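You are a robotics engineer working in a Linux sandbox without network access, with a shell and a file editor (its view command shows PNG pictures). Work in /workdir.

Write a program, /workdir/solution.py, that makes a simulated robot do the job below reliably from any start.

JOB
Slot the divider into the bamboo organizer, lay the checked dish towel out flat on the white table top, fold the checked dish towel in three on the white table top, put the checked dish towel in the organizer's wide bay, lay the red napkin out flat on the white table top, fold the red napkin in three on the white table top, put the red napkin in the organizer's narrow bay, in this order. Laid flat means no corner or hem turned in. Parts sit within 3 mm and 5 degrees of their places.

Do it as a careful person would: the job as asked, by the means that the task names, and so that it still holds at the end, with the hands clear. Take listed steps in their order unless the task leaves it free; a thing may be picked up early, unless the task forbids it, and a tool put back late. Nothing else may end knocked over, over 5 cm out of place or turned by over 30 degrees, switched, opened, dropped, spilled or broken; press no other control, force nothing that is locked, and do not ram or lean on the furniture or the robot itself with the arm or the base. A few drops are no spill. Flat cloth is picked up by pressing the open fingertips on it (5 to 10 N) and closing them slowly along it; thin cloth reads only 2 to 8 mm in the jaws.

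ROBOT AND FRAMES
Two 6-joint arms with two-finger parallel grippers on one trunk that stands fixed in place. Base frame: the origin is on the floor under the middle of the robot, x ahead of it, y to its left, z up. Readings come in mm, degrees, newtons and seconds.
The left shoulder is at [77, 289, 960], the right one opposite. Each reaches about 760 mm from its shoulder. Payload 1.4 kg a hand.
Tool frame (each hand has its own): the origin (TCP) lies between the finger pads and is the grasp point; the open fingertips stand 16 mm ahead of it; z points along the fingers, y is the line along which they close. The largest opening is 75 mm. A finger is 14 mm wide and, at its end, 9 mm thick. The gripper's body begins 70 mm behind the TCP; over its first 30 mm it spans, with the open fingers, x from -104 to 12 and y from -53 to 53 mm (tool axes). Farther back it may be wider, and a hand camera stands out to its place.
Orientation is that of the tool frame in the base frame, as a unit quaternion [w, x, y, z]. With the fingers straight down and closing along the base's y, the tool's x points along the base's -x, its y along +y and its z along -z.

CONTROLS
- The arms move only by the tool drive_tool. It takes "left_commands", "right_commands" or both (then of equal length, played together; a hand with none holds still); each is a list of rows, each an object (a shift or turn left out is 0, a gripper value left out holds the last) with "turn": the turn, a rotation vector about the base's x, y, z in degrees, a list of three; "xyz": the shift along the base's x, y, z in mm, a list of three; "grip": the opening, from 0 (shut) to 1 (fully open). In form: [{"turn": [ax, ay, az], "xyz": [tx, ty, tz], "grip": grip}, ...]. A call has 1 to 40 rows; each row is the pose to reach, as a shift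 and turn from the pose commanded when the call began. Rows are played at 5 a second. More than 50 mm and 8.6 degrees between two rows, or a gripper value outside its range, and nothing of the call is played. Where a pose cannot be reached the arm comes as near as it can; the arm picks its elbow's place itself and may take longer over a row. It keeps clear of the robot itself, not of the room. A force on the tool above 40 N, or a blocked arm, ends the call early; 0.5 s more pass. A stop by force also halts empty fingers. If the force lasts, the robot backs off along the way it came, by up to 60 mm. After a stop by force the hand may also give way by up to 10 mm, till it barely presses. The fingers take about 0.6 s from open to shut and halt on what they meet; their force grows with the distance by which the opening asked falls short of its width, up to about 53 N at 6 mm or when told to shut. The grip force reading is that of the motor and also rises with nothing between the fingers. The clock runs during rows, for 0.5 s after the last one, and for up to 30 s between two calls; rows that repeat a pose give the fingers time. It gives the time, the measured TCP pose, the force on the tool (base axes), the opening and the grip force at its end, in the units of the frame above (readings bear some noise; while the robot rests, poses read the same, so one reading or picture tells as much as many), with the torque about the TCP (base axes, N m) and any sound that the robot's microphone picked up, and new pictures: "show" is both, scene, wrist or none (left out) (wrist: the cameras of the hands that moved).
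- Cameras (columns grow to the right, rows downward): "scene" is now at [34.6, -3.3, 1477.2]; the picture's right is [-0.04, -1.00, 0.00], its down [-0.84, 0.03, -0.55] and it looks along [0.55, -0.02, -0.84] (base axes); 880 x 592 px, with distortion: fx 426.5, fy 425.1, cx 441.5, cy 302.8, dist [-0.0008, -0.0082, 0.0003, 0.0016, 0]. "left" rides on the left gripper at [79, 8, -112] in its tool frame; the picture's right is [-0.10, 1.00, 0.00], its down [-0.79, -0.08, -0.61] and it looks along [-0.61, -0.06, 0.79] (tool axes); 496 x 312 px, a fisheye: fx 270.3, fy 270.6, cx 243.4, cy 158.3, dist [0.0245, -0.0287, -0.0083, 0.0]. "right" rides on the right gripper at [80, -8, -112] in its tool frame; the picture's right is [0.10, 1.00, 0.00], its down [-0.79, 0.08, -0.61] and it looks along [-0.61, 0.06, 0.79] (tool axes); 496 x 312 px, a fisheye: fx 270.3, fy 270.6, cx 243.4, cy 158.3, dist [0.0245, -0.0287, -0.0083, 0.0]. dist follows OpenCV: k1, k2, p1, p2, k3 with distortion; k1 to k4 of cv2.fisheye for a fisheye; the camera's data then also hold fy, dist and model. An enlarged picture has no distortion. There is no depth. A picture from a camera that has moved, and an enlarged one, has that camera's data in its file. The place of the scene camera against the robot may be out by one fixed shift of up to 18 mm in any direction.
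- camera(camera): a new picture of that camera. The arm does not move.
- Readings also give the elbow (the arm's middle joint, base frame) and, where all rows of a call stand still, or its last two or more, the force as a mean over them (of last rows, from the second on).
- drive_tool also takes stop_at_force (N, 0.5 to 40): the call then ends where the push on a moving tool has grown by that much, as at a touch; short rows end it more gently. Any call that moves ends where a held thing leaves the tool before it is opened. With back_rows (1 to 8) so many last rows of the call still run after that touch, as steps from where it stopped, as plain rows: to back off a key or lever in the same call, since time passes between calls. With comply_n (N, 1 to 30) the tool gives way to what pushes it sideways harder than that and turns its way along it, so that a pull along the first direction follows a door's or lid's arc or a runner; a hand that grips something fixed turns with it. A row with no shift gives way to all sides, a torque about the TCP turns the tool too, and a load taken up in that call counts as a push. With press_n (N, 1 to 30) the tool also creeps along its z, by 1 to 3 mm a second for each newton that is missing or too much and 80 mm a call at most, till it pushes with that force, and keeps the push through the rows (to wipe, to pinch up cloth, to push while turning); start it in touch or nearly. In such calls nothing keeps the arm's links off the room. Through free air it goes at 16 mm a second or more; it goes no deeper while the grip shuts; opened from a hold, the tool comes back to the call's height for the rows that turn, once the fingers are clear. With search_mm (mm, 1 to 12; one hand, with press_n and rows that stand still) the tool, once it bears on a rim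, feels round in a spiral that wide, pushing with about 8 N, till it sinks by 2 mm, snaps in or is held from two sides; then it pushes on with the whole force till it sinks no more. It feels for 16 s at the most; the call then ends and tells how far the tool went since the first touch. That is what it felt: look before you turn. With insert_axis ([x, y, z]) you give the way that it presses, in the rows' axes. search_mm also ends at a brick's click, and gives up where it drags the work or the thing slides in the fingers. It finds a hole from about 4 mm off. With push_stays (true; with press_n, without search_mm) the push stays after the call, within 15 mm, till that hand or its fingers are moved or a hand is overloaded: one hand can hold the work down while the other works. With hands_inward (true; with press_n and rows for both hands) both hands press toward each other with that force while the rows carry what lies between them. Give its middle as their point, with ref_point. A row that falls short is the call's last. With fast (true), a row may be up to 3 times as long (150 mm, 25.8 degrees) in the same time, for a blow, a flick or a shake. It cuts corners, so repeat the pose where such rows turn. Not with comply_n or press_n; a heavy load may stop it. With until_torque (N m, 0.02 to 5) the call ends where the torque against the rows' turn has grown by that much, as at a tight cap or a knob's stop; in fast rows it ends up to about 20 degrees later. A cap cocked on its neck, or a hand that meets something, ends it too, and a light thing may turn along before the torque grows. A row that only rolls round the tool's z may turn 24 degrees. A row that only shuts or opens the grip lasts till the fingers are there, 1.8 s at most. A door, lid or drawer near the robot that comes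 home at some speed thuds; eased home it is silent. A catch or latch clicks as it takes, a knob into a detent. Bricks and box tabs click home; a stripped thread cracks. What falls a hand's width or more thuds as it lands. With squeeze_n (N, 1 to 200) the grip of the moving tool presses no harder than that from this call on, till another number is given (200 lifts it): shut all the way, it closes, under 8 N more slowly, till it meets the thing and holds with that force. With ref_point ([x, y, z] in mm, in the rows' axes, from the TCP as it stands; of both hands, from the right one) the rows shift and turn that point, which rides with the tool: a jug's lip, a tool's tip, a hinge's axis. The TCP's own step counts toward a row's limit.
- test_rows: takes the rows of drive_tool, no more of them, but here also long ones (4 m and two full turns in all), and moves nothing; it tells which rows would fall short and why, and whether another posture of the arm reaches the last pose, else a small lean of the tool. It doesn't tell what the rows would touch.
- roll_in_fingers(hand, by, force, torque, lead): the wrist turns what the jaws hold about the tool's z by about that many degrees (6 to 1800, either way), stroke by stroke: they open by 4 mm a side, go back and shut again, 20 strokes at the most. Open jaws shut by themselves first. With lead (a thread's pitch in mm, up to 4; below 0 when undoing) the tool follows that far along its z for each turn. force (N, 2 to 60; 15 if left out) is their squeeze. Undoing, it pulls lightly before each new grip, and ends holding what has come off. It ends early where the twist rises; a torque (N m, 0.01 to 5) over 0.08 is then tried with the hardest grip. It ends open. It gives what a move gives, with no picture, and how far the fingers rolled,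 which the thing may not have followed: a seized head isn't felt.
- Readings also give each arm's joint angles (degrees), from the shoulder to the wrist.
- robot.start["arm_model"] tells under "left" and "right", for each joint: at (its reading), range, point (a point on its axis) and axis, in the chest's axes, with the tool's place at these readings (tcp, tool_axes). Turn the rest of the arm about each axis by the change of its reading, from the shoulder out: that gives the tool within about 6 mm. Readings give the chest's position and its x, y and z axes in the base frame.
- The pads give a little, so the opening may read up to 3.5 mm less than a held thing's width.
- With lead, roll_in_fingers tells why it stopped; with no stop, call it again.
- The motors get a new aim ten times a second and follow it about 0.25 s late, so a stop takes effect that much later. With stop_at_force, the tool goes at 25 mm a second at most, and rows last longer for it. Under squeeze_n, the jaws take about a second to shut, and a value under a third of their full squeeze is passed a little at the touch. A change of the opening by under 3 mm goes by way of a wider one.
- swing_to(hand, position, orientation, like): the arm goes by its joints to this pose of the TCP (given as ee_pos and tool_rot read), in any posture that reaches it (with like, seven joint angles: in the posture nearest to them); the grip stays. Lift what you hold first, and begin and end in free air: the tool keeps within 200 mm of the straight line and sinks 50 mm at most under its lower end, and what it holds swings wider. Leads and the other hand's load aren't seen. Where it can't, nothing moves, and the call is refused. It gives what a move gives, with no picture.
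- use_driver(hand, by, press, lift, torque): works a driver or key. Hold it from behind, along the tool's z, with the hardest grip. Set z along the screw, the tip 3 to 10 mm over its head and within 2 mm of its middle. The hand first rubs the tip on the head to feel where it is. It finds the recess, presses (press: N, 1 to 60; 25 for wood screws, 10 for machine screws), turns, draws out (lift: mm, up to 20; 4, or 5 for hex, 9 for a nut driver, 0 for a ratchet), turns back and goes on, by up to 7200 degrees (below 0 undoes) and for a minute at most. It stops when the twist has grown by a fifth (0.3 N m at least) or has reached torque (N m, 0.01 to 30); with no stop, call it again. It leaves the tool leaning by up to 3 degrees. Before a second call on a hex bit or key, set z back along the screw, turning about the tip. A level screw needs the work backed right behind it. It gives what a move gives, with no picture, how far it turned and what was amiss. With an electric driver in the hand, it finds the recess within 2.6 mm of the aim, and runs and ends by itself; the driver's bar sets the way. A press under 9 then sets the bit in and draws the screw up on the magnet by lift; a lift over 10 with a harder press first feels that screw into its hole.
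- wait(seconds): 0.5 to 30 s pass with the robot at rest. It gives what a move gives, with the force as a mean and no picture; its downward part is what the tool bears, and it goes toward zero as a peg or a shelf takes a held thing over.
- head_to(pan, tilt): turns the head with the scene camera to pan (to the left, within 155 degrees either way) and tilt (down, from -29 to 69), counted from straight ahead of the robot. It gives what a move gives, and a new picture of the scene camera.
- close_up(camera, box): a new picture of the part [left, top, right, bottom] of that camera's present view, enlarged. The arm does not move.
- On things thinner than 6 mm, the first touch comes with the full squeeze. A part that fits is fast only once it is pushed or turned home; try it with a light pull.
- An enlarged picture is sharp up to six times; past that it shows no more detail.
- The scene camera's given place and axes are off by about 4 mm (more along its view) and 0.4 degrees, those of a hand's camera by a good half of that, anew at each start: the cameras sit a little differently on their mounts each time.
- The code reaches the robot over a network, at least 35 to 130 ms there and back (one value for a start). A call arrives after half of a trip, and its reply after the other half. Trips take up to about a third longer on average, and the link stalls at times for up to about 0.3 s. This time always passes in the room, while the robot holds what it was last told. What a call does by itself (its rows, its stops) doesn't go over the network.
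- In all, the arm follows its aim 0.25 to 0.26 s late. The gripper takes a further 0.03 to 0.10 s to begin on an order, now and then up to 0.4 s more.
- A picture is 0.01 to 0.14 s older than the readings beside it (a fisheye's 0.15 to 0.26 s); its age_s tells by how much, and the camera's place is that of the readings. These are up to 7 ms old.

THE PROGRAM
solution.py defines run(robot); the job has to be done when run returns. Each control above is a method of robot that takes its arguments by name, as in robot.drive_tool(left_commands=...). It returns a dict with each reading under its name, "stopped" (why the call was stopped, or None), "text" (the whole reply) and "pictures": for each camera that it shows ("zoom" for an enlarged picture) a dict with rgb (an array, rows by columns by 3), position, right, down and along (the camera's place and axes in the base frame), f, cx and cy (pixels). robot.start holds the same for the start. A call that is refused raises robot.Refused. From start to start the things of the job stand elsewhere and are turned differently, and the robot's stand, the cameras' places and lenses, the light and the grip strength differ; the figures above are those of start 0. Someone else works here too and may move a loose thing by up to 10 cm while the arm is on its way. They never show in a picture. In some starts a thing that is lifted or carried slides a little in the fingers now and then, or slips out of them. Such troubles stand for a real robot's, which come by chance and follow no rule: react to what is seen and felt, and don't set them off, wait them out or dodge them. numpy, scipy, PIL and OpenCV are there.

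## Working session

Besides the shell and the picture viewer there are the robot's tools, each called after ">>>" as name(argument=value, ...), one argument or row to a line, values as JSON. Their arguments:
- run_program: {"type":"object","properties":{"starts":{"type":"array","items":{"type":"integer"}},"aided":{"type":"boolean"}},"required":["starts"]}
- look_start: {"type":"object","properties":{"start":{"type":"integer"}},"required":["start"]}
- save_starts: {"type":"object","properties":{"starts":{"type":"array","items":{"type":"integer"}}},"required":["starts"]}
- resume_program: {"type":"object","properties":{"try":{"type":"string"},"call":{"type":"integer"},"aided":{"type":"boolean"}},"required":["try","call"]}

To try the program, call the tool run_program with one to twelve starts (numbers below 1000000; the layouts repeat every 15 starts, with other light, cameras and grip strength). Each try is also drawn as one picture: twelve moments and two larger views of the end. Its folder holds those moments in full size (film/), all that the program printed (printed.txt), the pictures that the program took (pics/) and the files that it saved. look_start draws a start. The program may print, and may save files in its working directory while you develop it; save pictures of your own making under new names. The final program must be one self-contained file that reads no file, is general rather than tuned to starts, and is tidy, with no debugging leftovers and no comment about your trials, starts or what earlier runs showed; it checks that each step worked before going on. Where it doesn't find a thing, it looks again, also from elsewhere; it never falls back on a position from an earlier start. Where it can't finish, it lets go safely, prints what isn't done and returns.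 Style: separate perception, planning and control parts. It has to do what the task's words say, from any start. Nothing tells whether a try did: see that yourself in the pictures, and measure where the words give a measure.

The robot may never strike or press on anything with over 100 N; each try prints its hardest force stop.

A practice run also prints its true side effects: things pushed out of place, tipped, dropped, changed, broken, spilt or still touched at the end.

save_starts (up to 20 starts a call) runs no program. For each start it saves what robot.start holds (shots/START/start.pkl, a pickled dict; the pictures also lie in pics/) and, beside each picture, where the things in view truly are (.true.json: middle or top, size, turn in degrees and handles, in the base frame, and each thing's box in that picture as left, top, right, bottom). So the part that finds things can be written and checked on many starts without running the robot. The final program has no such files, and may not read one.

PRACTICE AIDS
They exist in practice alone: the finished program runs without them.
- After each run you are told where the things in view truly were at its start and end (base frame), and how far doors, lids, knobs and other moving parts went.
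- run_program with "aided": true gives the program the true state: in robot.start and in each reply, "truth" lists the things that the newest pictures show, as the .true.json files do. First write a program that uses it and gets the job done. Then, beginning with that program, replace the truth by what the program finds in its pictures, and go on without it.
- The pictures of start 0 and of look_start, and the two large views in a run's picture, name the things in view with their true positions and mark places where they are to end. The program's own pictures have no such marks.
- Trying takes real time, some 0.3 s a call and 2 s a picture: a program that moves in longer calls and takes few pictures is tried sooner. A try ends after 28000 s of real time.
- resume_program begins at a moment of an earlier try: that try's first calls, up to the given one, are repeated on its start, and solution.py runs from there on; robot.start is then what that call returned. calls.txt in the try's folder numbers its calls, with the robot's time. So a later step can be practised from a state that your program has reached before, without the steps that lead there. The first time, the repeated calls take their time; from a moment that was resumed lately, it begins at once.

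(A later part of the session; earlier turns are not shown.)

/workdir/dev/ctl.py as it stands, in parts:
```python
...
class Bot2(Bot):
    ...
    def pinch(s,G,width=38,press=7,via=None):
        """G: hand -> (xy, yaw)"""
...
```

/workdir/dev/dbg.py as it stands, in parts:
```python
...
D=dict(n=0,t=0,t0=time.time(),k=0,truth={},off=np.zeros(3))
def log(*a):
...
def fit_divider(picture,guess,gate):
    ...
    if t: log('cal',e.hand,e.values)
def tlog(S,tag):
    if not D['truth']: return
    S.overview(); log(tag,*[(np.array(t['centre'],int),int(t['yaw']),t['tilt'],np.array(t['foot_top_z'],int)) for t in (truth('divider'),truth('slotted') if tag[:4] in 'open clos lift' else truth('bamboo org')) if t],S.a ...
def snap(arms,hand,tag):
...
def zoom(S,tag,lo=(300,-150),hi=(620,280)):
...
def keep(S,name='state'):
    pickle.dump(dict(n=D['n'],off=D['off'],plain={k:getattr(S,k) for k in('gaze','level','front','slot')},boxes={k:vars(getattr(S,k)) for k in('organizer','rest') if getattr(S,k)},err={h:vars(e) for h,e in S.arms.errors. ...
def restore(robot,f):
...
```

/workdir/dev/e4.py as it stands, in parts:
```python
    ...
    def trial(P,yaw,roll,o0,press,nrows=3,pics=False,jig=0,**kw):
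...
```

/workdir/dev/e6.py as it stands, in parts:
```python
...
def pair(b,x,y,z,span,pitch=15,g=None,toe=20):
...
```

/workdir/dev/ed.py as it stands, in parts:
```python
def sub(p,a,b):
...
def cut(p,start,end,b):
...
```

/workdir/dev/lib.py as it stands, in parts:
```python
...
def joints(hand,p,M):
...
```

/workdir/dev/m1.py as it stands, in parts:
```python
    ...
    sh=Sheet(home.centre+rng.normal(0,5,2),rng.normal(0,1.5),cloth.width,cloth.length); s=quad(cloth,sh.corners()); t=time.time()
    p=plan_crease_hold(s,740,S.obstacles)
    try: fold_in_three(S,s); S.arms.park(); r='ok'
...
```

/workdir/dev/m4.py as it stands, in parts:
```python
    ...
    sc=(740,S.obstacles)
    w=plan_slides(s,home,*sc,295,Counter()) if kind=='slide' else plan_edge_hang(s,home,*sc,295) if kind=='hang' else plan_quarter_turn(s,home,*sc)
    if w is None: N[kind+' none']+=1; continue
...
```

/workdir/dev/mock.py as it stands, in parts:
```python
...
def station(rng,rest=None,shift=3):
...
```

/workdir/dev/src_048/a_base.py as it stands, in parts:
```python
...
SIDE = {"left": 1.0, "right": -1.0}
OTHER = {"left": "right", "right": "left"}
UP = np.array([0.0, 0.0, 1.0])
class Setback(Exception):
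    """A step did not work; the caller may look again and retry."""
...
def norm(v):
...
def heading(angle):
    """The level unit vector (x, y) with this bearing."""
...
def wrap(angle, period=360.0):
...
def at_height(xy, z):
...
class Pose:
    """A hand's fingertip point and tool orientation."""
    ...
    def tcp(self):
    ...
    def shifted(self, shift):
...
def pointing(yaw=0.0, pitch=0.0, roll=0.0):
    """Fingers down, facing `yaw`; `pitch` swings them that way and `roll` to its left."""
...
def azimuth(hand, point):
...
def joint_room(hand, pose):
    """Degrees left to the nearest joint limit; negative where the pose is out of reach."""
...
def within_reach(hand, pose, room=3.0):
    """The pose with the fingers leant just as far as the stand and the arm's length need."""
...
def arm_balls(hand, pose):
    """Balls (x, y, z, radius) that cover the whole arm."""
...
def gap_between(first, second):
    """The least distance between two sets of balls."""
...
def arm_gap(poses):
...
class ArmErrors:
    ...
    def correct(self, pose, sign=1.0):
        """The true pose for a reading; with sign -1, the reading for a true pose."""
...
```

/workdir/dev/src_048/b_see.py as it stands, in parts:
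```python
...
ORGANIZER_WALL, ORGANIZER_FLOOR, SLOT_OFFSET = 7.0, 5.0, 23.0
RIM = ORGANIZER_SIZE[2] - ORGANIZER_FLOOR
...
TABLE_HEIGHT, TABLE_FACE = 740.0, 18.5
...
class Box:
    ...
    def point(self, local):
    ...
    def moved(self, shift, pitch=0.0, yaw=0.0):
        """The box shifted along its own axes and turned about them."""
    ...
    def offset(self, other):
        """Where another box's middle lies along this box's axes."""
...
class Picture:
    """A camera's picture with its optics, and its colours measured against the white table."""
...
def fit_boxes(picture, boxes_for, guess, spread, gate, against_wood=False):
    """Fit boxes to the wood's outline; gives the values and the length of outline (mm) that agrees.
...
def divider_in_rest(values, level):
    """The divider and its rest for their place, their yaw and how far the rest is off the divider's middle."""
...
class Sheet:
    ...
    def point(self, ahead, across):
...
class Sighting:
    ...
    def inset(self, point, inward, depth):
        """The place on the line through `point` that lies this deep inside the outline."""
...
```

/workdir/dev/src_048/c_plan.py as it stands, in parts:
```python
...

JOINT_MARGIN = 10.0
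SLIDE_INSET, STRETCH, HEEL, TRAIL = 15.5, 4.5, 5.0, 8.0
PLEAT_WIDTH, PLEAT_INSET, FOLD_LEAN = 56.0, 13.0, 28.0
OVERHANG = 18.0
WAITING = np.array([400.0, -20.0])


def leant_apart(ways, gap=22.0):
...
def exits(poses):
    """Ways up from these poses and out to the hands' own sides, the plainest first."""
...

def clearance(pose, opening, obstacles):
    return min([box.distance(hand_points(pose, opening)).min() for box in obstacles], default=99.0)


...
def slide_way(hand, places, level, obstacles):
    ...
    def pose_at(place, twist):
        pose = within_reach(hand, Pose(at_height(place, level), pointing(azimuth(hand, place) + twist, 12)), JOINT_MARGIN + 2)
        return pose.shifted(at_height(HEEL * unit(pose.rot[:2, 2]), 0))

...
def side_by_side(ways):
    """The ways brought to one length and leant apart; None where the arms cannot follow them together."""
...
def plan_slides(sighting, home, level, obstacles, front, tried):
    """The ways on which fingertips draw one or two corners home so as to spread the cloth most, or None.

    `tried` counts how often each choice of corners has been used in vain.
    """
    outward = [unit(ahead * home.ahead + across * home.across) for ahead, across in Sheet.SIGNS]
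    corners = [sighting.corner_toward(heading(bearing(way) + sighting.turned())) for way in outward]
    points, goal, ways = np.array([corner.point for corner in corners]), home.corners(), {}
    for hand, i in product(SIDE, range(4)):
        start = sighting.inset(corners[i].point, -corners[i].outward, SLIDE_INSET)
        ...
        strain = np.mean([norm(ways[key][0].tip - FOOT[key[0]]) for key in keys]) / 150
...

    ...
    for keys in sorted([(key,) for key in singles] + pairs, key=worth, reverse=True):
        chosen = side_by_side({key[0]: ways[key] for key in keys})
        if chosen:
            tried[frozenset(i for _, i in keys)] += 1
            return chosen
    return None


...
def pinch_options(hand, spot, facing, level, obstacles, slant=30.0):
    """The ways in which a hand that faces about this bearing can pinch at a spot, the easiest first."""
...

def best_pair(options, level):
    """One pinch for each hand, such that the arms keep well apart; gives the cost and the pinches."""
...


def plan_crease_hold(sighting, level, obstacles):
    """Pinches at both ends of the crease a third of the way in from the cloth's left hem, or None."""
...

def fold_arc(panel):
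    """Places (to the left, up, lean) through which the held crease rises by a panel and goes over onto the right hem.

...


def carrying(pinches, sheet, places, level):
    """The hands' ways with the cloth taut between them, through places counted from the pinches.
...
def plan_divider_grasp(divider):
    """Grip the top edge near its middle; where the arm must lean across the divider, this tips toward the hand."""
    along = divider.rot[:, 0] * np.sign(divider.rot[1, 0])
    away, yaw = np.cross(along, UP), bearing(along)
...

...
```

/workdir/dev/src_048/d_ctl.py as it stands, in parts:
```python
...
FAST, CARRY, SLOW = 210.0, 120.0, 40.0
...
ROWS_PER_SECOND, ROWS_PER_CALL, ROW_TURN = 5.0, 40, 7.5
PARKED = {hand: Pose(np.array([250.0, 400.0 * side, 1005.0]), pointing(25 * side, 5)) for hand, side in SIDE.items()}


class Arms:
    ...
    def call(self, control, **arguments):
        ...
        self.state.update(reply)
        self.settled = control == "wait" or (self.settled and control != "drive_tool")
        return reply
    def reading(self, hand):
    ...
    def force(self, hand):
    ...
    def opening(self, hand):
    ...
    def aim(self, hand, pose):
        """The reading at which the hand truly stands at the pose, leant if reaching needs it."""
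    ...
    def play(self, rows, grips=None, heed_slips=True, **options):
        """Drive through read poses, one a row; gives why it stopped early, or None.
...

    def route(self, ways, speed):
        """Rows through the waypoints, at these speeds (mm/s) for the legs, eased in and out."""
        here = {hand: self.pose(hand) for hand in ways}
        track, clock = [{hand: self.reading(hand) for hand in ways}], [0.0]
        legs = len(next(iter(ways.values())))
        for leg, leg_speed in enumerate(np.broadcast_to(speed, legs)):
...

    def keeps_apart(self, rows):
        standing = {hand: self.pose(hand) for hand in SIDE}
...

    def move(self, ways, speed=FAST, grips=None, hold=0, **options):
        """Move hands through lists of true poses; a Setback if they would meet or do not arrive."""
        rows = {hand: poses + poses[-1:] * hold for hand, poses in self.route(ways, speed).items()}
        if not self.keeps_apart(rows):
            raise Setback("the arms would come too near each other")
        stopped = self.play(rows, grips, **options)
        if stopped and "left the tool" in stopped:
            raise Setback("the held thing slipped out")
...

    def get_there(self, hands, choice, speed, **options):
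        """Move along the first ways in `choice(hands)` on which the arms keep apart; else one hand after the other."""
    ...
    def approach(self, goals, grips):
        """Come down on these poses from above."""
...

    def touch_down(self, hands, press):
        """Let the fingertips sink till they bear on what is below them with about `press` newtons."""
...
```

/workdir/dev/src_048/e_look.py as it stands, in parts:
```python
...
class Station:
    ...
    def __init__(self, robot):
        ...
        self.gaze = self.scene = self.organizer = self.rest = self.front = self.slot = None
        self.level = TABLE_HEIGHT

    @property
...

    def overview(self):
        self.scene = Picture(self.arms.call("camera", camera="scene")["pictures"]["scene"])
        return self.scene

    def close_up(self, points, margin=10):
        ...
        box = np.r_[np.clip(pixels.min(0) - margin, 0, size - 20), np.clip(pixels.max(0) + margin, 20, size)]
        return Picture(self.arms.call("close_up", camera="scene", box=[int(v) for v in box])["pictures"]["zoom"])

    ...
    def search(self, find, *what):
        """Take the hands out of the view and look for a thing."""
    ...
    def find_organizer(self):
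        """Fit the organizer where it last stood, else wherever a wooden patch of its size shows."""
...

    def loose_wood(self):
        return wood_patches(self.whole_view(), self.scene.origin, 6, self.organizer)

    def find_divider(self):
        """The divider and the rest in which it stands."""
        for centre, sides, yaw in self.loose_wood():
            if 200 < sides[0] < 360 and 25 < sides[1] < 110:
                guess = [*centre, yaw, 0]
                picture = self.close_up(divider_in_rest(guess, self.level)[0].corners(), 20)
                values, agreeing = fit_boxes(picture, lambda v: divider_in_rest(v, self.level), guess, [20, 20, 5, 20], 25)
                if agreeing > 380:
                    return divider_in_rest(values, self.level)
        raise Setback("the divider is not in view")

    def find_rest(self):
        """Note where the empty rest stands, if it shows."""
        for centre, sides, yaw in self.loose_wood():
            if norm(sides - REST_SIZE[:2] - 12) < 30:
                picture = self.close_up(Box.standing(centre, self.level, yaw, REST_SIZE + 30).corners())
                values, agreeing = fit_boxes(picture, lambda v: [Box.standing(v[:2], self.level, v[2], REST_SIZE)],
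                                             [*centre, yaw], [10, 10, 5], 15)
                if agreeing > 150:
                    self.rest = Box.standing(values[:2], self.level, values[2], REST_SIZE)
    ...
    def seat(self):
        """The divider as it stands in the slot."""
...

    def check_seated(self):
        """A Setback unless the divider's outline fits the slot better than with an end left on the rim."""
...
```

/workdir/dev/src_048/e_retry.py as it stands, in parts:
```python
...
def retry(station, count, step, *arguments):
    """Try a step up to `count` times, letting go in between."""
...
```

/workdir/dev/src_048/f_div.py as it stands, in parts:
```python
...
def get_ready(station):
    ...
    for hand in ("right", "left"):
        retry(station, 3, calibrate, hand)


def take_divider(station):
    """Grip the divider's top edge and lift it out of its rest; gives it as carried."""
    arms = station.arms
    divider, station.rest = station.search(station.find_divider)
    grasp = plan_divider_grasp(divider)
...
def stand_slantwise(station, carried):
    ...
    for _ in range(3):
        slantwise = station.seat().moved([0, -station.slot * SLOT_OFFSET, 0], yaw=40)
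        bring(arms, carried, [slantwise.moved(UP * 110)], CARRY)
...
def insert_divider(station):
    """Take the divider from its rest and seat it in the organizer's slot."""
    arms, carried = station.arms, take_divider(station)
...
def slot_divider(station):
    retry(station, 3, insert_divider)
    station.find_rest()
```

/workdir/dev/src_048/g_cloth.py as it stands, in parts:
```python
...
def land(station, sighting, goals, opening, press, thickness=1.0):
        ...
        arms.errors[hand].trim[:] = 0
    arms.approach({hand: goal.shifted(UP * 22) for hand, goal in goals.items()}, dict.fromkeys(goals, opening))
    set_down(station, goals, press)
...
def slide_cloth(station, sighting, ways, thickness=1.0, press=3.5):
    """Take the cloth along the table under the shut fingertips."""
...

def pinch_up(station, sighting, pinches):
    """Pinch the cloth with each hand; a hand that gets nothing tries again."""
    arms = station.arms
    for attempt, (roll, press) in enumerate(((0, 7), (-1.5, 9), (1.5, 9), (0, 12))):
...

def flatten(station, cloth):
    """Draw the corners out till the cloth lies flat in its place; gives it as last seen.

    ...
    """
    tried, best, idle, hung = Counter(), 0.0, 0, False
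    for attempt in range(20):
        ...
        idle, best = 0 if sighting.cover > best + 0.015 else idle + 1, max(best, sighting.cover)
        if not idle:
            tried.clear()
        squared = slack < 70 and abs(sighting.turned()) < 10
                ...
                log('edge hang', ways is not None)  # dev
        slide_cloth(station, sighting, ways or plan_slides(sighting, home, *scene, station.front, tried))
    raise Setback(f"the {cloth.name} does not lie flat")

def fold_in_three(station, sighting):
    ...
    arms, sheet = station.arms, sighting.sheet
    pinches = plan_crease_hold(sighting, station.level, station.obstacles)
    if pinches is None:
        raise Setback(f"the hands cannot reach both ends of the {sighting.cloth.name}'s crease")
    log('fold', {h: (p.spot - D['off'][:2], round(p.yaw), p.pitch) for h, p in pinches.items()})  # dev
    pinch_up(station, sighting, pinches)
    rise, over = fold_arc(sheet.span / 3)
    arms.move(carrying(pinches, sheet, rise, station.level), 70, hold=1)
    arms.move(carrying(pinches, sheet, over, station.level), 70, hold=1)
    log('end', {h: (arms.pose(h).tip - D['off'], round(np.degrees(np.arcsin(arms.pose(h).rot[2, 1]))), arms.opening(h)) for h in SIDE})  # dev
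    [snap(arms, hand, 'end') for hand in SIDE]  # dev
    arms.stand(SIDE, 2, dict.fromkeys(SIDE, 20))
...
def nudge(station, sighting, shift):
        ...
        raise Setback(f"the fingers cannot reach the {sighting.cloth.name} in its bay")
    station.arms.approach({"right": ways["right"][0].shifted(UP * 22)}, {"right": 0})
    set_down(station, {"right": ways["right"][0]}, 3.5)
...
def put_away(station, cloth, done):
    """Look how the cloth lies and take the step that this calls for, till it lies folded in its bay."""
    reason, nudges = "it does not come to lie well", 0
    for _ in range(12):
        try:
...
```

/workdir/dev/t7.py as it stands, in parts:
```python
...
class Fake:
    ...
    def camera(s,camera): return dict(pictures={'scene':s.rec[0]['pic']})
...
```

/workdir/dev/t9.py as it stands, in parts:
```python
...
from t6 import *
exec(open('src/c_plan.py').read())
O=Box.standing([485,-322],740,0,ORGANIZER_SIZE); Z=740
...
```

```bash
cd /workdir; python3 - <<'E'
exec(open('dev/ed.py').read())
# --- planning
sub('c_plan.py',"""        pose = within_reach(hand, Pose(at_height(place, level), pointing(azimuth(hand, place) + twist, 12)), JOINT_MARGIN + 2)
""","""        facing = np.clip(azimuth(hand, place) + twist, -MOST_FACING, MOST_FACING)
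        pose = within_reach(hand, Pose(at_height(place, level), pointing(facing, 12)), JOINT_MARGIN + 2)
""")
sub('c_plan.py',"JOINT_MARGIN = 10.0\n","JOINT_MARGIN, MOST_FACING = 10.0, 125.0\n")
sub('c_plan.py','"""The ways on which fingertips draw one or two corners home so as to spread the cloth most, or None.','"""Ways on which fingertips draw one or two corners home, those that spread the cloth most first.')
sub('c_plan.py',"""        chosen = side_by_side({key[0]: ways[key] for key in keys})
        if chosen:
            tried[frozenset(i for _, i in keys)] += 1
            return chosen
    return None
""","""        yield frozenset(i for _, i in keys), side_by_side({key[0]: ways[key] for key in keys})
""")
cut('c_plan.py','def best_pair','def fold_arc','''def plan_crease_holds(sighting, level, obstacles):
    """Pairs of pinches at both ends of the crease a third of the way in from the cloth's left hem, the easiest first."""
    sheet, pairs = sighting.sheet, []
    spots = [sighting.inset(sheet.point(end * sheet.depth / 2, sheet.span / 6), -end * sheet.ahead, PLEAT_INSET) + 3 * sheet.ahead
             for end in (-1, 1)]
    for order in permutations(spots):
        options = [[(pinch, arm_balls(hand, pinch.pose(level + 10))) for pinch in pinch_options(hand, spot, sheet.yaw, level, obstacles)]
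                   for hand, spot in zip(SIDE, order)]
        for (left, left_balls), (right, right_balls) in product(*options):
            gap = gap_between(left_balls, right_balls)
            if gap > 16:
                pairs.append((left.cost + right.cost + (max(28 - gap, 0) / 15) ** 2, {"left": left, "right": right}))
    return [pinches for _, pinches in sorted(pairs, key=lambda pair: pair[0])]


''')
sub('c_plan.py',"np.sign(divider.rot[1, 0])","np.sign(divider.rot[:2, 0].sum())")
sub('c_plan.py',"""    along = divider.rot[:, 0] * np.sign(divider.rot[:2, 0].sum())
""","""    along = at_height(heading(wrap(divider.yaw - 50, 180) + 50), 0)
""")
sub('c_plan.py',"""def clearance(""",'''def ways_down(goals):
    """Ways to come down on these poses from above, the plainest first."""
    return ({hand: ways[hand][::-1] + [goal] for hand, goal in goals.items()} for ways in exits(goals))


def ways_out(poses):
    """Ways from these poses to the parked ones, the plainest first."""
    high = all(pose.tip[2] > PARKED[hand].tip[2] - 100 for hand, pose in poses.items())
    return ({hand: ways[hand] + [PARKED[hand]] for hand in poses}
            for ways in [{hand: [pose, pose] for hand, pose in poses.items()}] * high + list(exits(poses)))


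def clearance(''')
P='PARKED = {hand: Pose(np.array([250.0, 400.0 * side, 1005.0]), pointing(25 * side, 5)) for hand, side in SIDE.items()}\n'
sub('d_ctl.py',P,'DOWN_SPEEDS, OUT_SPEEDS = [FAST, CARRY, CARRY], [CARRY, FAST, FAST]\n')
sub('c_plan.py',"WAITING = np.array([400.0, -20.0])\n","WAITING = np.array([400.0, -20.0])\nHOVER = 22.0\n"+P)
# --- control
sub('d_ctl.py','''    def route(self, ways, speed):
        """Rows through the waypoints, at these speeds (mm/s) for the legs, eased in and out."""
        here = {hand: self.pose(hand) for hand in ways}
        track, clock = [{hand: self.reading(hand) for hand in ways}], [0.0]
''','''    def readings(self):
        return {hand: self.reading(hand) for hand in SIDE}

    def corrected(self, readings):
        return {hand: self.errors[hand].correct(pose) for hand, pose in readings.items()}

    def route(self, ways, speed, start=None):
        """Rows through the waypoints, at these speeds (mm/s) for the legs, eased in and out."""
        track, clock = [start or self.readings()], [0.0]
        here = self.corrected(track[0])
''')
cut('d_ctl.py','    def keeps_apart','    def move(','''    def passable(self, rows, start):
        """Whether the arms keep apart and within their joints' ranges on these rows."""
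        standing = self.corrected(start)
        least_gap = min(10.0, arm_gap(standing) - 5)
        least_room = min(0.0, *(joint_room(hand, start[hand]) - 3 for hand in rows))
        return all(arm_gap({**standing, **self.corrected(row)}) > least_gap
                   and all(joint_room(hand, pose) > least_room for hand, pose in row.items())
                   for row in (dict(zip(rows, poses)) for poses in zip(*rows.values())))

    def after(self, start, ways, speed):
        """The readings at the end of these ways; None where the arms cannot pass along them."""
        rows = self.route(ways, speed, start)
        return {**start, **{hand: poses[-1] for hand, poses in rows.items()}} if self.passable(rows, start) else None

    def find_moves(self, start, choice, poses, speed):
        """Passable ways out of `choice(poses)`, for the hands together or else in turn, and the readings after them."""
        for groups in [[list(poses)]] + [[[hand], [OTHER[hand]]] for hand in poses if len(poses) > 1]:
            moves, now = [], start
            for group in groups:
                trials = ((ways, self.after(now, ways, speed)) for ways in choice({hand: poses[hand] for hand in group}))
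                ways, now = next((trial for trial in trials if trial[1]), (None, None))
                if not now:
                    break
                moves.append(ways)
            else:
                return moves, now
        return None, None

    def can_follow(self, ways):
        """Whether the hands can come down on these ways, follow them and draw back again."""
        if not ways:
            return False
        now = self.find_moves(self.readings(), ways_down, {h: way[0].shifted(UP * HOVER) for h, way in ways.items()}, DOWN_SPEEDS)[1]
        now = now and self.after(now, {hand: way + [way[-1].shifted(UP * HOVER)] for hand, way in ways.items()}, CARRY)
        return bool(now and self.find_moves(now, ways_out, self.corrected({h: now[h] for h in ways}), OUT_SPEEDS)[1])

''')
sub('d_ctl.py','''        if not self.keeps_apart(rows):
            raise Setback("the arms would come too near each other")''','''        if not self.passable(rows, self.readings()):
            raise Setback("the arms cannot pass along their ways")''')
sub('d_ctl.py','a Setback if they would meet or do not arrive','a Setback if they cannot pass or do not arrive')
cut('d_ctl.py','    def get_there','    def touch_down','''    def get_there(self, choice, poses, speed, **options):
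        moves = self.find_moves(self.readings(), choice, poses, speed)[0]
        if not moves:
            raise Setback("the arms find no way past each other")
        for ways in moves:
            self.move(ways, speed, **options)

    def hover(self, goals, opening):
        """Come down from above to just over these poses."""
        self.get_there(ways_down, {hand: goal.shifted(UP * HOVER) for hand, goal in goals.items()}, DOWN_SPEEDS,
                       grips=dict.fromkeys(goals, opening), hold=1)

    def park(self):
        """Rise and draw back out of the scene camera's view; where no way is found, the arms swing back by their joints."""
        def away():
            return {hand: self.pose(hand) for hand in SIDE if norm(self.pose(hand).tip - PARKED[hand].tip) > 40}

        with suppress(Setback):
            if away():
                self.get_there(ways_out, away(), OUT_SPEEDS, heed_slips=False)
        for hand in list(away()) * 2:
            with suppress(Setback):
                if hand in away():
                    self.swing_back(hand)
        if away():
            raise Setback("the arms cannot draw back")

    def swing_back(self, hand):
        log('swing back', hand)  # dev
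        with suppress(Setback):
            self.play({hand: [self.reading(hand).shifted(UP * height) for height in range(15, 121, 15)]}, heed_slips=False)
        goal = self.aim(hand, PARKED[hand])
        x, y, z, w = Rotation.from_matrix(goal.rot).as_quat()
        self.call("swing_to", hand=hand, position=goal.tcp.tolist(), orientation=[w, x, y, z],
                  like=list(self.robot.start[hand + "_joint angles"]))

''')
sub('d_ctl.py','control != "drive_tool")','control not in ("drive_tool", "swing_to"))')
sub('d_ctl.py','''        if stopped and "left the tool" in stopped:''','''        if stopped and "left the tool" in stopped:''')
# --- looking
sub('e_look.py',"        self.level = TABLE_HEIGHT\n","        self.level, self.camera_shift = TABLE_HEIGHT, np.zeros(3)\n")
sub('e_look.py','''    def overview(self):
        self.scene = Picture(self.arms.call("camera", camera="scene")["pictures"]["scene"])
''','''    def scene_picture(self, data):
        return Picture({**data, "position": data["position"] - self.camera_shift})

    def overview(self):
        self.scene = self.scene_picture(self.arms.call("camera", camera="scene")["pictures"]["scene"])
''')
sub('e_look.py','return Picture(self.arms.call("close_up"','return self.scene_picture(self.arms.call("close_up"')
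sub('e_look.py','''    def loose_wood(self):''','''    def recentre(self):
        """Put the error that both arms seem to share down to the place of the scene camera."""
        poses = {hand: Pose(np.array([430.0, 80 * side, self.level]), pointing(-30 * side, 10)) for hand, side in SIDE.items()}
        shift = np.mean([pose.tip - poses[hand].tip for hand, pose in self.arms.corrected(poses).items()], axis=0)
        for errors in self.arms.errors.values():
            errors.values[6:9] -= shift
        self.organizer.centre = self.organizer.centre - shift
        self.camera_shift, self.level, self.front = self.camera_shift + shift, self.level - shift[2], self.front - shift[0]
        D['off'] = D['off'] - shift; log('recentre', shift, D['off'])  # dev

    def loose_wood(self):''')
cut('e_look.py','    def find_divider','    def find_rest','''    def find_divider(self):
        """The divider where it stands, in its rest or in the organizer."""
        for centre, sides, yaw in self.loose_wood():
            if 200 < sides[0] < 360 and 25 < sides[1] < 110:
                guess = [*centre, yaw, 0]
                picture = self.close_up(divider_in_rest(guess, self.level)[0].corners(), 20)
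                values, agreeing = fit_boxes(picture, lambda v: divider_in_rest(v, self.level), guess, [20, 20, 5, 20], 25)
                if agreeing > 380:
                    divider, self.rest = divider_in_rest(values, self.level)
                    return divider
        picture = self.find_organizer()
        guesses = [self.seat().moved([0, aside, abs(pitch) / 7.5 * RIM / 2], pitch) for aside in (-10, 0, 10) for pitch in (-7.5, 0, 7.5)]
        divider, agreeing = max((fit_divider(picture, guess, 8) for guess in guesses + [self.slantwise()]), key=lambda fit: fit[1])
        log('in organizer', self.seat().offset(divider), divider.yaw, agreeing)  # dev
        if agreeing < 280:
            raise Setback("the divider is not in view")
        return divider

''')
sub('e_look.py','''    def check_seated(self):''','''    def slantwise(self):
        """The divider as it stands free on the organizer's floor, from corner to corner."""
        return self.seat().moved([0, -self.slot * SLOT_OFFSET, 0], yaw=40)

    def check_seated(self):''')
sub('f_div.py',"slantwise = station.seat().moved([0, -station.slot * SLOT_OFFSET, 0], yaw=40)","slantwise = station.slantwise()")
sub('f_div.py',"divider, station.rest = station.search(station.find_divider)","divider = station.search(station.find_divider)")
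sub('f_div.py','''        retry(station, 3, calibrate, hand)
''','''        retry(station, 3, calibrate, hand)
    station.recentre()
''')
sub('f_div.py','retry(station, 3, insert_divider)','retry(station, 4, insert_divider)')
sub('f_div.py','lift it out of its rest','lift it')
sub('f_div.py','Take the divider from its rest and seat','Take the divider and seat')
# --- cloth
sub('g_cloth.py',"arms.approach({hand: goal.shifted(UP * 22) for hand, goal in goals.items()}, dict.fromkeys(goals, opening))","arms.hover(goals, opening)")
sub('g_cloth.py','station.arms.approach({"right": ways["right"][0].shifted(UP * 22)}, {"right": 0})','station.arms.hover({"right": ways["right"][0]}, 0)')
sub('g_cloth.py','''        slide_cloth(station, sighting, ways or plan_slides(sighting, home, *scene, station.front, tried))
''','''        if not station.arms.can_follow(ways):
            choice = plan_slides(sighting, home, *scene, station.front, tried)
            corners, ways = next((slides for slides in choice if station.arms.can_follow(slides[1])), (None, None))
            tried[corners] += 1
        slide_cloth(station, sighting, ways)
''')
sub('g_cloth.py','''    pinches = plan_crease_hold(sighting, station.level, station.obstacles)
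    if pinches is None:
''','''    rise, over = fold_arc(sheet.span / 3)
    pinches = next((pinches for pinches in plan_crease_holds(sighting, station.level, station.obstacles)[:40]
                    if arms.can_follow(carrying(pinches, sheet, [(0, 0, 0)] + rise + over, station.level))), None)
    if pinches is None:
''')
sub('g_cloth.py','''    pinch_up(station, sighting, pinches)
    rise, over = fold_arc(sheet.span / 3)
''','''    pinch_up(station, sighting, pinches)
''')
sub('g_cloth.py','''    reason, nudges = "it does not come to lie well", 0
''','''    reason, nudges, tried = "it does not come to lie well", 0, Counter()
''')
sub('g_cloth.py','flatten(station, cloth)\n                done','flatten(station, cloth, tried)\n                done')
sub('g_cloth.py','def flatten(station, cloth):','def flatten(station, cloth, tried):')
sub('g_cloth.py','tried, best, idle, hung = Counter(), 0.0, 0, False','best, idle, hung = 0.0, 0, False')
sub('g_cloth.py','''        if not idle:
            tried.clear()''','''        if attempt and not idle:
            tried.clear()''')
s=open('dev/dbg.py').read()
s=s.replace("('gaze','level','front','slot')","('gaze','level','front','slot','camera_shift')")
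open('dev/dbg.py','w').write(s)
E
sed -i 's/p=plan_crease_hold(s,740,S.obstacles)/p=plan_crease_holds(s,740,S.obstacles)[0]/' dev/m1.py
sed -i 's/w=plan_slides(s,home,\*sc,295,Counter()) if/w=next((w for c,w in plan_slides(s,home,*sc,295,Counter()) if S.arms.can_follow(w)),None) if/' dev/m4.py
python3 dev/m1.py 1 18; timeout 500 python3 dev/m4.py 0 160 | sed 's/array//g' | cut -c1-260 | tail; cat dev/y2.py
```

```text
0 che [610.  18.] [440.   56.3] {'left': (560, 0, 26), 'right': (324, 0, 20)} ok gap 20 clear 16 0 [] 1.0s
1 che [633.  25.] [437.6  56.6] {'left': (556, 0, 32), 'right': (322, 0, 20)} ok gap 20 clear 24 0 [] 0.9s
2 che [653.1 -35.6] [437.4  49.6] {'left': (558, 0, 26), 'right': (322, 0, 20)} ok gap 20 clear 48 0 [] 0.9s
3 red [610.  18.] [439.6 104. ] {'left': (550, 0, 32), 'right': (334, 0, 26)} ok gap 18 clear 26 0 [] 0.8s
4 red [633.  25.] [435.4  90.3] {'left': (545, 0, 32), 'right': (330, 0, 26)} ok gap 11 clear 31 0 [] 1.4s
5 red [665.1   1.3] [437.4  97.4] {'left': (548, 0, 32), 'right': (333, 0, 26)} ok gap 17 clear 73 0 [] 0.8s
6 che [610.  18.] [436.2  59.3] {'left': (555, 0, 32), 'right': (321, 0, 20)} ok gap 16 clear 23 0 [] 0.8s
7 che [633.  25.] [442.2  50.8] {'left': (562, 0, 26), 'right': (327, 0, 20)} ok gap 20 clear 15 0 [] 0.8s
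8 che [708.2  -9.3] [450.4  56.8] {'left': (570, 1, 26), 'right': (335, 1, 26)} ok gap 27 clear 55 0 [] 0.8s
9 red [610.  18.] [438.3  93.7] {'left': (549, 0, 32), 'right': (332, 0, 26)} ok gap 19 clear 28 0 [] 0.8s
10 red [633.  25.] [446.8  82.5] {'left': (558, 0, 26), 'right': (341, 0, 32)} ok gap 21 clear 20 0 [] 0.8s
11 red [689.2  18.5] [443.4  89.4] {'left': (556, -2, 26), 'right': (339, -2, 32)} ok gap 17 clear 99 0 [] 0.8s
12 che [610.  18.] [442.   59.2] {'left': (563, 0, 26), 'right': (328, 0, 20)} ok gap 19 clear 14 0 [] 0.8s
13 che [633.  25.] [430.8  46.7] {'left': (549, 0, 14), 'right': (315, 0, 14)} ok gap 21 clear 20 0 [] 0.8s
14 che [620.3 -35.6] [434.5  60.4] {'left': (554, 0, 14), 'right': (320, 0, 14)} ok gap 15 clear 25 0 [] 0.8s
15 red [610.  18.] [436. 101.] {'left': (547, 0, 32), 'right': (331, 0, 26)} ok gap 10 clear 29 0 [] 1.1s
16 red [633.  25.] [442.9  88. ] {'left': (553, 1, 32), 'right': (337, 1, 26)} ok gap 12 clear 30 0 [] 0.8s
17 red [702.9 -45.1] [442.3  83.1] {'left': (552, 0, 32), 'right': (337, 0, 26)} ok gap 22 clear 99 0 [] 0.8s
Counter({'slide ok': 80, 'hang ok': 35, 'turn ok': 19, 'hang none': 5, 'turn none': 1})
_run=run
@guarded
def run(robot):
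    _run(robot)
```

```bash
cd /workdir; python3 - <<'E'
exec(open('dev/ed.py').read())
sub('d_ctl.py',"least_room = min(0.0,","least_room = min(-4.0,")
s=open('dev/dbg.py').read()
s=s.replace("def tlog(S,tag):\n    if not D['truth']: return\n","def tlog(S,tag):\n    if not D['truth']: log(tag,S.arms.force('right'),S.arms.opening('right')); return zoom(S,tag,(320,-480),(680,-160))\n")
open('dev/dbg.py','w').write(s)
E
dev/mk.sh dbg.py y2.py; rm -rf runs/0[34][0-5]_start*/pics runs/0[34][0-5]_start*/film
```

```text
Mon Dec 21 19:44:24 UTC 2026
```

>>> run_program(
  starts=[3000,3005,3006,3007,3008,3009,3010,3011],
)

```text
start 3000: the program ran to its end; ended at 444 s after 292 calls; force stops 0; side effects: none; picture: runs/051_start3000/film.png
truly, at the start (base frame, mm): bamboo divider middle [633.0, 25.0, 772.0], turned -69.0 degrees; checked dish towel middle [470.0, 49.0, 759.0]; white table top top [635.0, -22.0, 740.0], turned 90.0 degrees; organizer's wide bay top [485.0, -261.0, 744.0], turned 0.0 degrees; red napkin middle [466.0, 353.0, 762.0]; organizer's narrow bay top [485.0, -407.0, 744.0], turned 0.0 degrees; bamboo organizer middle [485.0, -322.0, 762.0], turned 0.0 degrees; slotted rest middle [633.0, 25.0, 751.0], turned -69.0 degrees
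truly, at the end (base frame, mm): bamboo divider middle [479.0, -344.0, 771.0], turned 180.0 degrees; checked dish towel middle [483.0, -254.0, 748.0]; white table top top [635.0, -22.0, 740.0], turned 90.0 degrees; organizer's wide bay top [480.0, -260.0, 744.0], turned 0.0 degrees; red napkin middle [488.0, -402.0, 748.0]; organizer's narrow bay top [479.0, -406.0, 744.0], turned 0.0 degrees; bamboo organizer middle [480.0, -322.0, 762.0], turned 0.0 degrees
Done: the divider is in its slot, and both cloths lie folded in their bays.

start 3005: the program ran to its end; ended at 162 s after 150 calls; force stops 0; side effects: none; picture: runs/051_start3005/film.png
truly, at the start (base frame, mm): bamboo divider middle [650.0, 34.0, 772.0], turned -70.0 degrees; checked dish towel middle [470.0, 49.0, 759.0]; white table top top [635.0, -22.0, 740.0], turned 90.0 degrees; organizer's wide bay top [485.0, -261.0, 744.0], turned 0.0 degrees; red napkin middle [466.0, 353.0, 762.0]; organizer's narrow bay top [485.0, -407.0, 744.0], turned 0.0 degrees; bamboo organizer middle [485.0, -322.0, 762.0], turned 0.0 degrees; slotted rest middle [650.0, 34.0, 751.0], turned -70.0 degrees
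truly, at the end (base frame, mm): bamboo divider middle [373.0, -12.0, 748.0], turned -104.0 degrees; checked dish towel middle [470.0, 59.0, 754.0]; white table top top [635.0, -22.0, 740.0], turned 90.0 degrees; organizer's wide bay top [475.0, -261.0, 744.0], turned 0.0 degrees; red napkin middle [466.0, 353.0, 762.0]; organizer's narrow bay top [474.0, -407.0, 744.0], turned 0.0 degrees; bamboo organizer middle [475.0, -322.0, 762.0], turned 0.0 degrees
Stopped, as the divider is not in view. Not done: slot the divider, lay flat the checked dish towel, fold the checked dish towel, stow the checked dish towel, lay flat the red napkin, fold the red napkin, stow the red napkin.

start 3006: the program ran to its end; ended at 300 s after 260 calls; force stops 0; side effects: none; picture: runs/051_start3006/film.png
truly, at the start (base frame, mm): bamboo divider middle [610.0, 18.0, 772.0], turned -91.0 degrees; checked dish towel middle [470.0, 49.0, 759.0]; white table top top [635.0, -22.0, 740.0], turned 90.0 degrees; organizer's wide bay top [485.0, -261.0, 744.0], turned 0.0 degrees; red napkin middle [466.0, 353.0, 762.0]; organizer's narrow bay top [485.0, -407.0, 744.0], turned 0.0 degrees; bamboo organizer middle [485.0, -322.0, 762.0], turned 0.0 degrees; slotted rest middle [610.0, 18.0, 751.0], turned -91.0 degrees
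truly, at the end (base frame, mm): bamboo divider middle [464.0, -343.0, 771.0], turned 179.0 degrees; checked dish towel middle [437.0, 62.0, 741.0]; white table top top [635.0, -22.0, 740.0], turned 90.0 degrees; organizer's wide bay top [466.0, -259.0, 744.0], turned -1.0 degrees; red napkin middle [466.0, 353.0, 762.0]; organizer's narrow bay top [464.0, -405.0, 744.0], turned -1.0 degrees; bamboo organizer middle [465.0, -321.0, 762.0], turned -1.0 degrees
Stopped, as the arms find no way past each other. Not done: fold the checked dish towel, stow the checked dish towel, lay flat the red napkin, fold the red napkin, stow the red napkin.

start 3007: the program ran to its end; ended at 680 s after 482 calls; force stops 0; side effects: none; picture: runs/051_start3007/film.png
truly, at the start (base frame, mm): bamboo divider middle [704.0, -12.0, 772.0], turned -117.0 degrees; checked dish towel middle [470.0, 49.0, 759.0]; white table top top [635.0, -22.0, 740.0], turned 90.0 degrees; organizer's wide bay top [485.0, -261.0, 744.0], turned 0.0 degrees; red napkin middle [466.0, 353.0, 762.0]; organizer's narrow bay top [485.0, -407.0, 744.0], turned 0.0 degrees; bamboo organizer middle [485.0, -322.0, 762.0], turned 0.0 degrees
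truly, at the end (base frame, mm): bamboo divider middle [468.0, -346.0, 771.0], turned -179.0 degrees; checked dish towel middle [473.0, -259.0, 748.0]; white table top top [635.0, -22.0, 740.0], turned 90.0 degrees; organizer's wide bay top [468.0, -262.0, 744.0], turned 1.0 degrees; red napkin middle [476.0, -407.0, 748.0]; organizer's narrow bay top [469.0, -408.0, 744.0], turned 1.0 degrees; bamboo organizer middle [469.0, -323.0, 762.0], turned 1.0 degrees
Done: the divider is in its slot, and both cloths lie folded in their bays.

start 3008: the program ran to its end; ended at 161 s after 149 calls; force stops 0; side effects: none; picture: runs/051_start3008/film.png
truly, at the start (base frame, mm): bamboo divider middle [615.0, 18.0, 772.0], turned -88.0 degrees; checked dish towel middle [470.0, 49.0, 759.0]; white table top top [635.0, -22.0, 740.0], turned 90.0 degrees; red napkin middle [466.0, 353.0, 762.0]; organizer's narrow bay top [485.0, -407.0, 744.0], turned 0.0 degrees; bamboo organizer middle [485.0, -322.0, 762.0], turned 0.0 degrees; slotted rest middle [615.0, 18.0, 751.0], turned -88.0 degrees
truly, at the end (base frame, mm): bamboo divider middle [374.0, -11.0, 746.0], turned -103.0 degrees; checked dish towel middle [479.0, 70.0, 754.0]; white table top top [635.0, -22.0, 740.0], turned 90.0 degrees; organizer's wide bay top [481.0, -261.0, 744.0], turned 0.0 degrees; red napkin middle [466.0, 353.0, 762.0]; organizer's narrow bay top [480.0, -407.0, 744.0], turned 0.0 degrees; bamboo organizer middle [480.0, -323.0, 762.0], turned 0.0 degrees
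Stopped, as the divider is not in view. Not done: slot the divider, lay flat the checked dish towel, fold the checked dish towel, stow the checked dish towel, lay flat the red napkin, fold the red napkin, stow the red napkin.

start 3009: the program ran to its end; ended at 465 s after 312 calls; force stops 1, the hardest at 40 N; side effects: none; picture: runs/051_start3009/film.png
truly, at the start (base frame, mm): bamboo divider middle [628.0, 69.0, 772.0], turned -102.0 degrees; checked dish towel middle [470.0, 49.0, 759.0]; white table top top [635.0, -22.0, 740.0], turned 90.0 degrees; organizer's wide bay top [485.0, -261.0, 744.0], turned 0.0 degrees; red napkin middle [466.0, 353.0, 762.0]; organizer's narrow bay top [485.0, -407.0, 744.0], turned 0.0 degrees; bamboo organizer middle [485.0, -322.0, 762.0], turned 0.0 degrees; slotted rest middle [628.0, 69.0, 751.0], turned -102.0 degrees
truly, at the end (base frame, mm): bamboo divider middle [477.0, -344.0, 771.0], turned 180.0 degrees; checked dish towel middle [485.0, -262.0, 748.0]; white table top top [635.0, -22.0, 740.0], turned 90.0 degrees; organizer's wide bay top [478.0, -260.0, 744.0], turned 0.0 degrees; red napkin middle [506.0, -404.0, 749.0]; organizer's narrow bay top [478.0, -406.0, 744.0], turned 0.0 degrees; bamboo organizer middle [478.0, -322.0, 762.0], turned 0.0 degrees
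Done: the divider is in its slot, and both cloths lie folded in their bays.

start 3010: the program ran to its end; ended at 437 s after 293 calls; force stops 0; side effects: none; picture: runs/051_start3010/film.png
truly, at the start (base frame, mm): bamboo divider middle [620.0, 13.0, 772.0], turned -94.0 degrees; checked dish towel middle [470.0, 50.0, 759.0]; white table top top [635.0, -22.0, 740.0], turned 90.0 degrees; organizer's wide bay top [485.0, -260.0, 744.0], turned 0.0 degrees; red napkin middle [466.0, 354.0, 762.0]; organizer's narrow bay top [485.0, -406.0, 744.0], turned 0.0 degrees; bamboo organizer middle [485.0, -322.0, 762.0], turned 0.0 degrees; slotted rest middle [620.0, 13.0, 751.0], turned -94.0 degrees
truly, at the end (base frame, mm): bamboo divider middle [478.0, -344.0, 771.0], turned 180.0 degrees; checked dish towel middle [485.0, -257.0, 748.0]; white table top top [635.0, -22.0, 740.0], turned 90.0 degrees; organizer's wide bay top [479.0, -260.0, 744.0], turned 0.0 degrees; red napkin middle [488.0, -397.0, 747.0]; organizer's narrow bay top [478.0, -406.0, 744.0], turned 0.0 degrees; bamboo organizer middle [478.0, -322.0, 762.0], turned 0.0 degrees
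Done: the divider is in its slot, and both cloths lie folded in their bays.

start 3011: the program ran to its end; ended at 415 s after 274 calls; force stops 0; side effects: none; picture: runs/051_start3011/film.png
truly, at the start (base frame, mm): bamboo divider middle [722.0, -64.0, 772.0], turned -88.0 degrees; checked dish towel middle [470.0, 49.0, 759.0]; white table top top [635.0, -22.0, 740.0], turned 90.0 degrees; organizer's wide bay top [485.0, -261.0, 744.0], turned 0.0 degrees; red napkin middle [466.0, 353.0, 762.0]; organizer's narrow bay top [485.0, -407.0, 744.0], turned 0.0 degrees; bamboo organizer middle [485.0, -322.0, 762.0], turned 0.0 degrees
truly, at the end (base frame, mm): bamboo divider middle [480.0, -344.0, 771.0], turned 180.0 degrees; checked dish towel middle [474.0, -257.0, 748.0]; white table top top [635.0, -22.0, 740.0], turned 90.0 degrees; organizer's wide bay top [480.0, -260.0, 744.0], turned 0.0 degrees; red napkin middle [491.0, -400.0, 748.0]; organizer's narrow bay top [480.0, -406.0, 744.0], turned 0.0 degrees; bamboo organizer middle [480.0, -322.0, 762.0], turned 0.0 degrees
Done: the divider is in its slot, and both cloths lie folded in their bays.
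```

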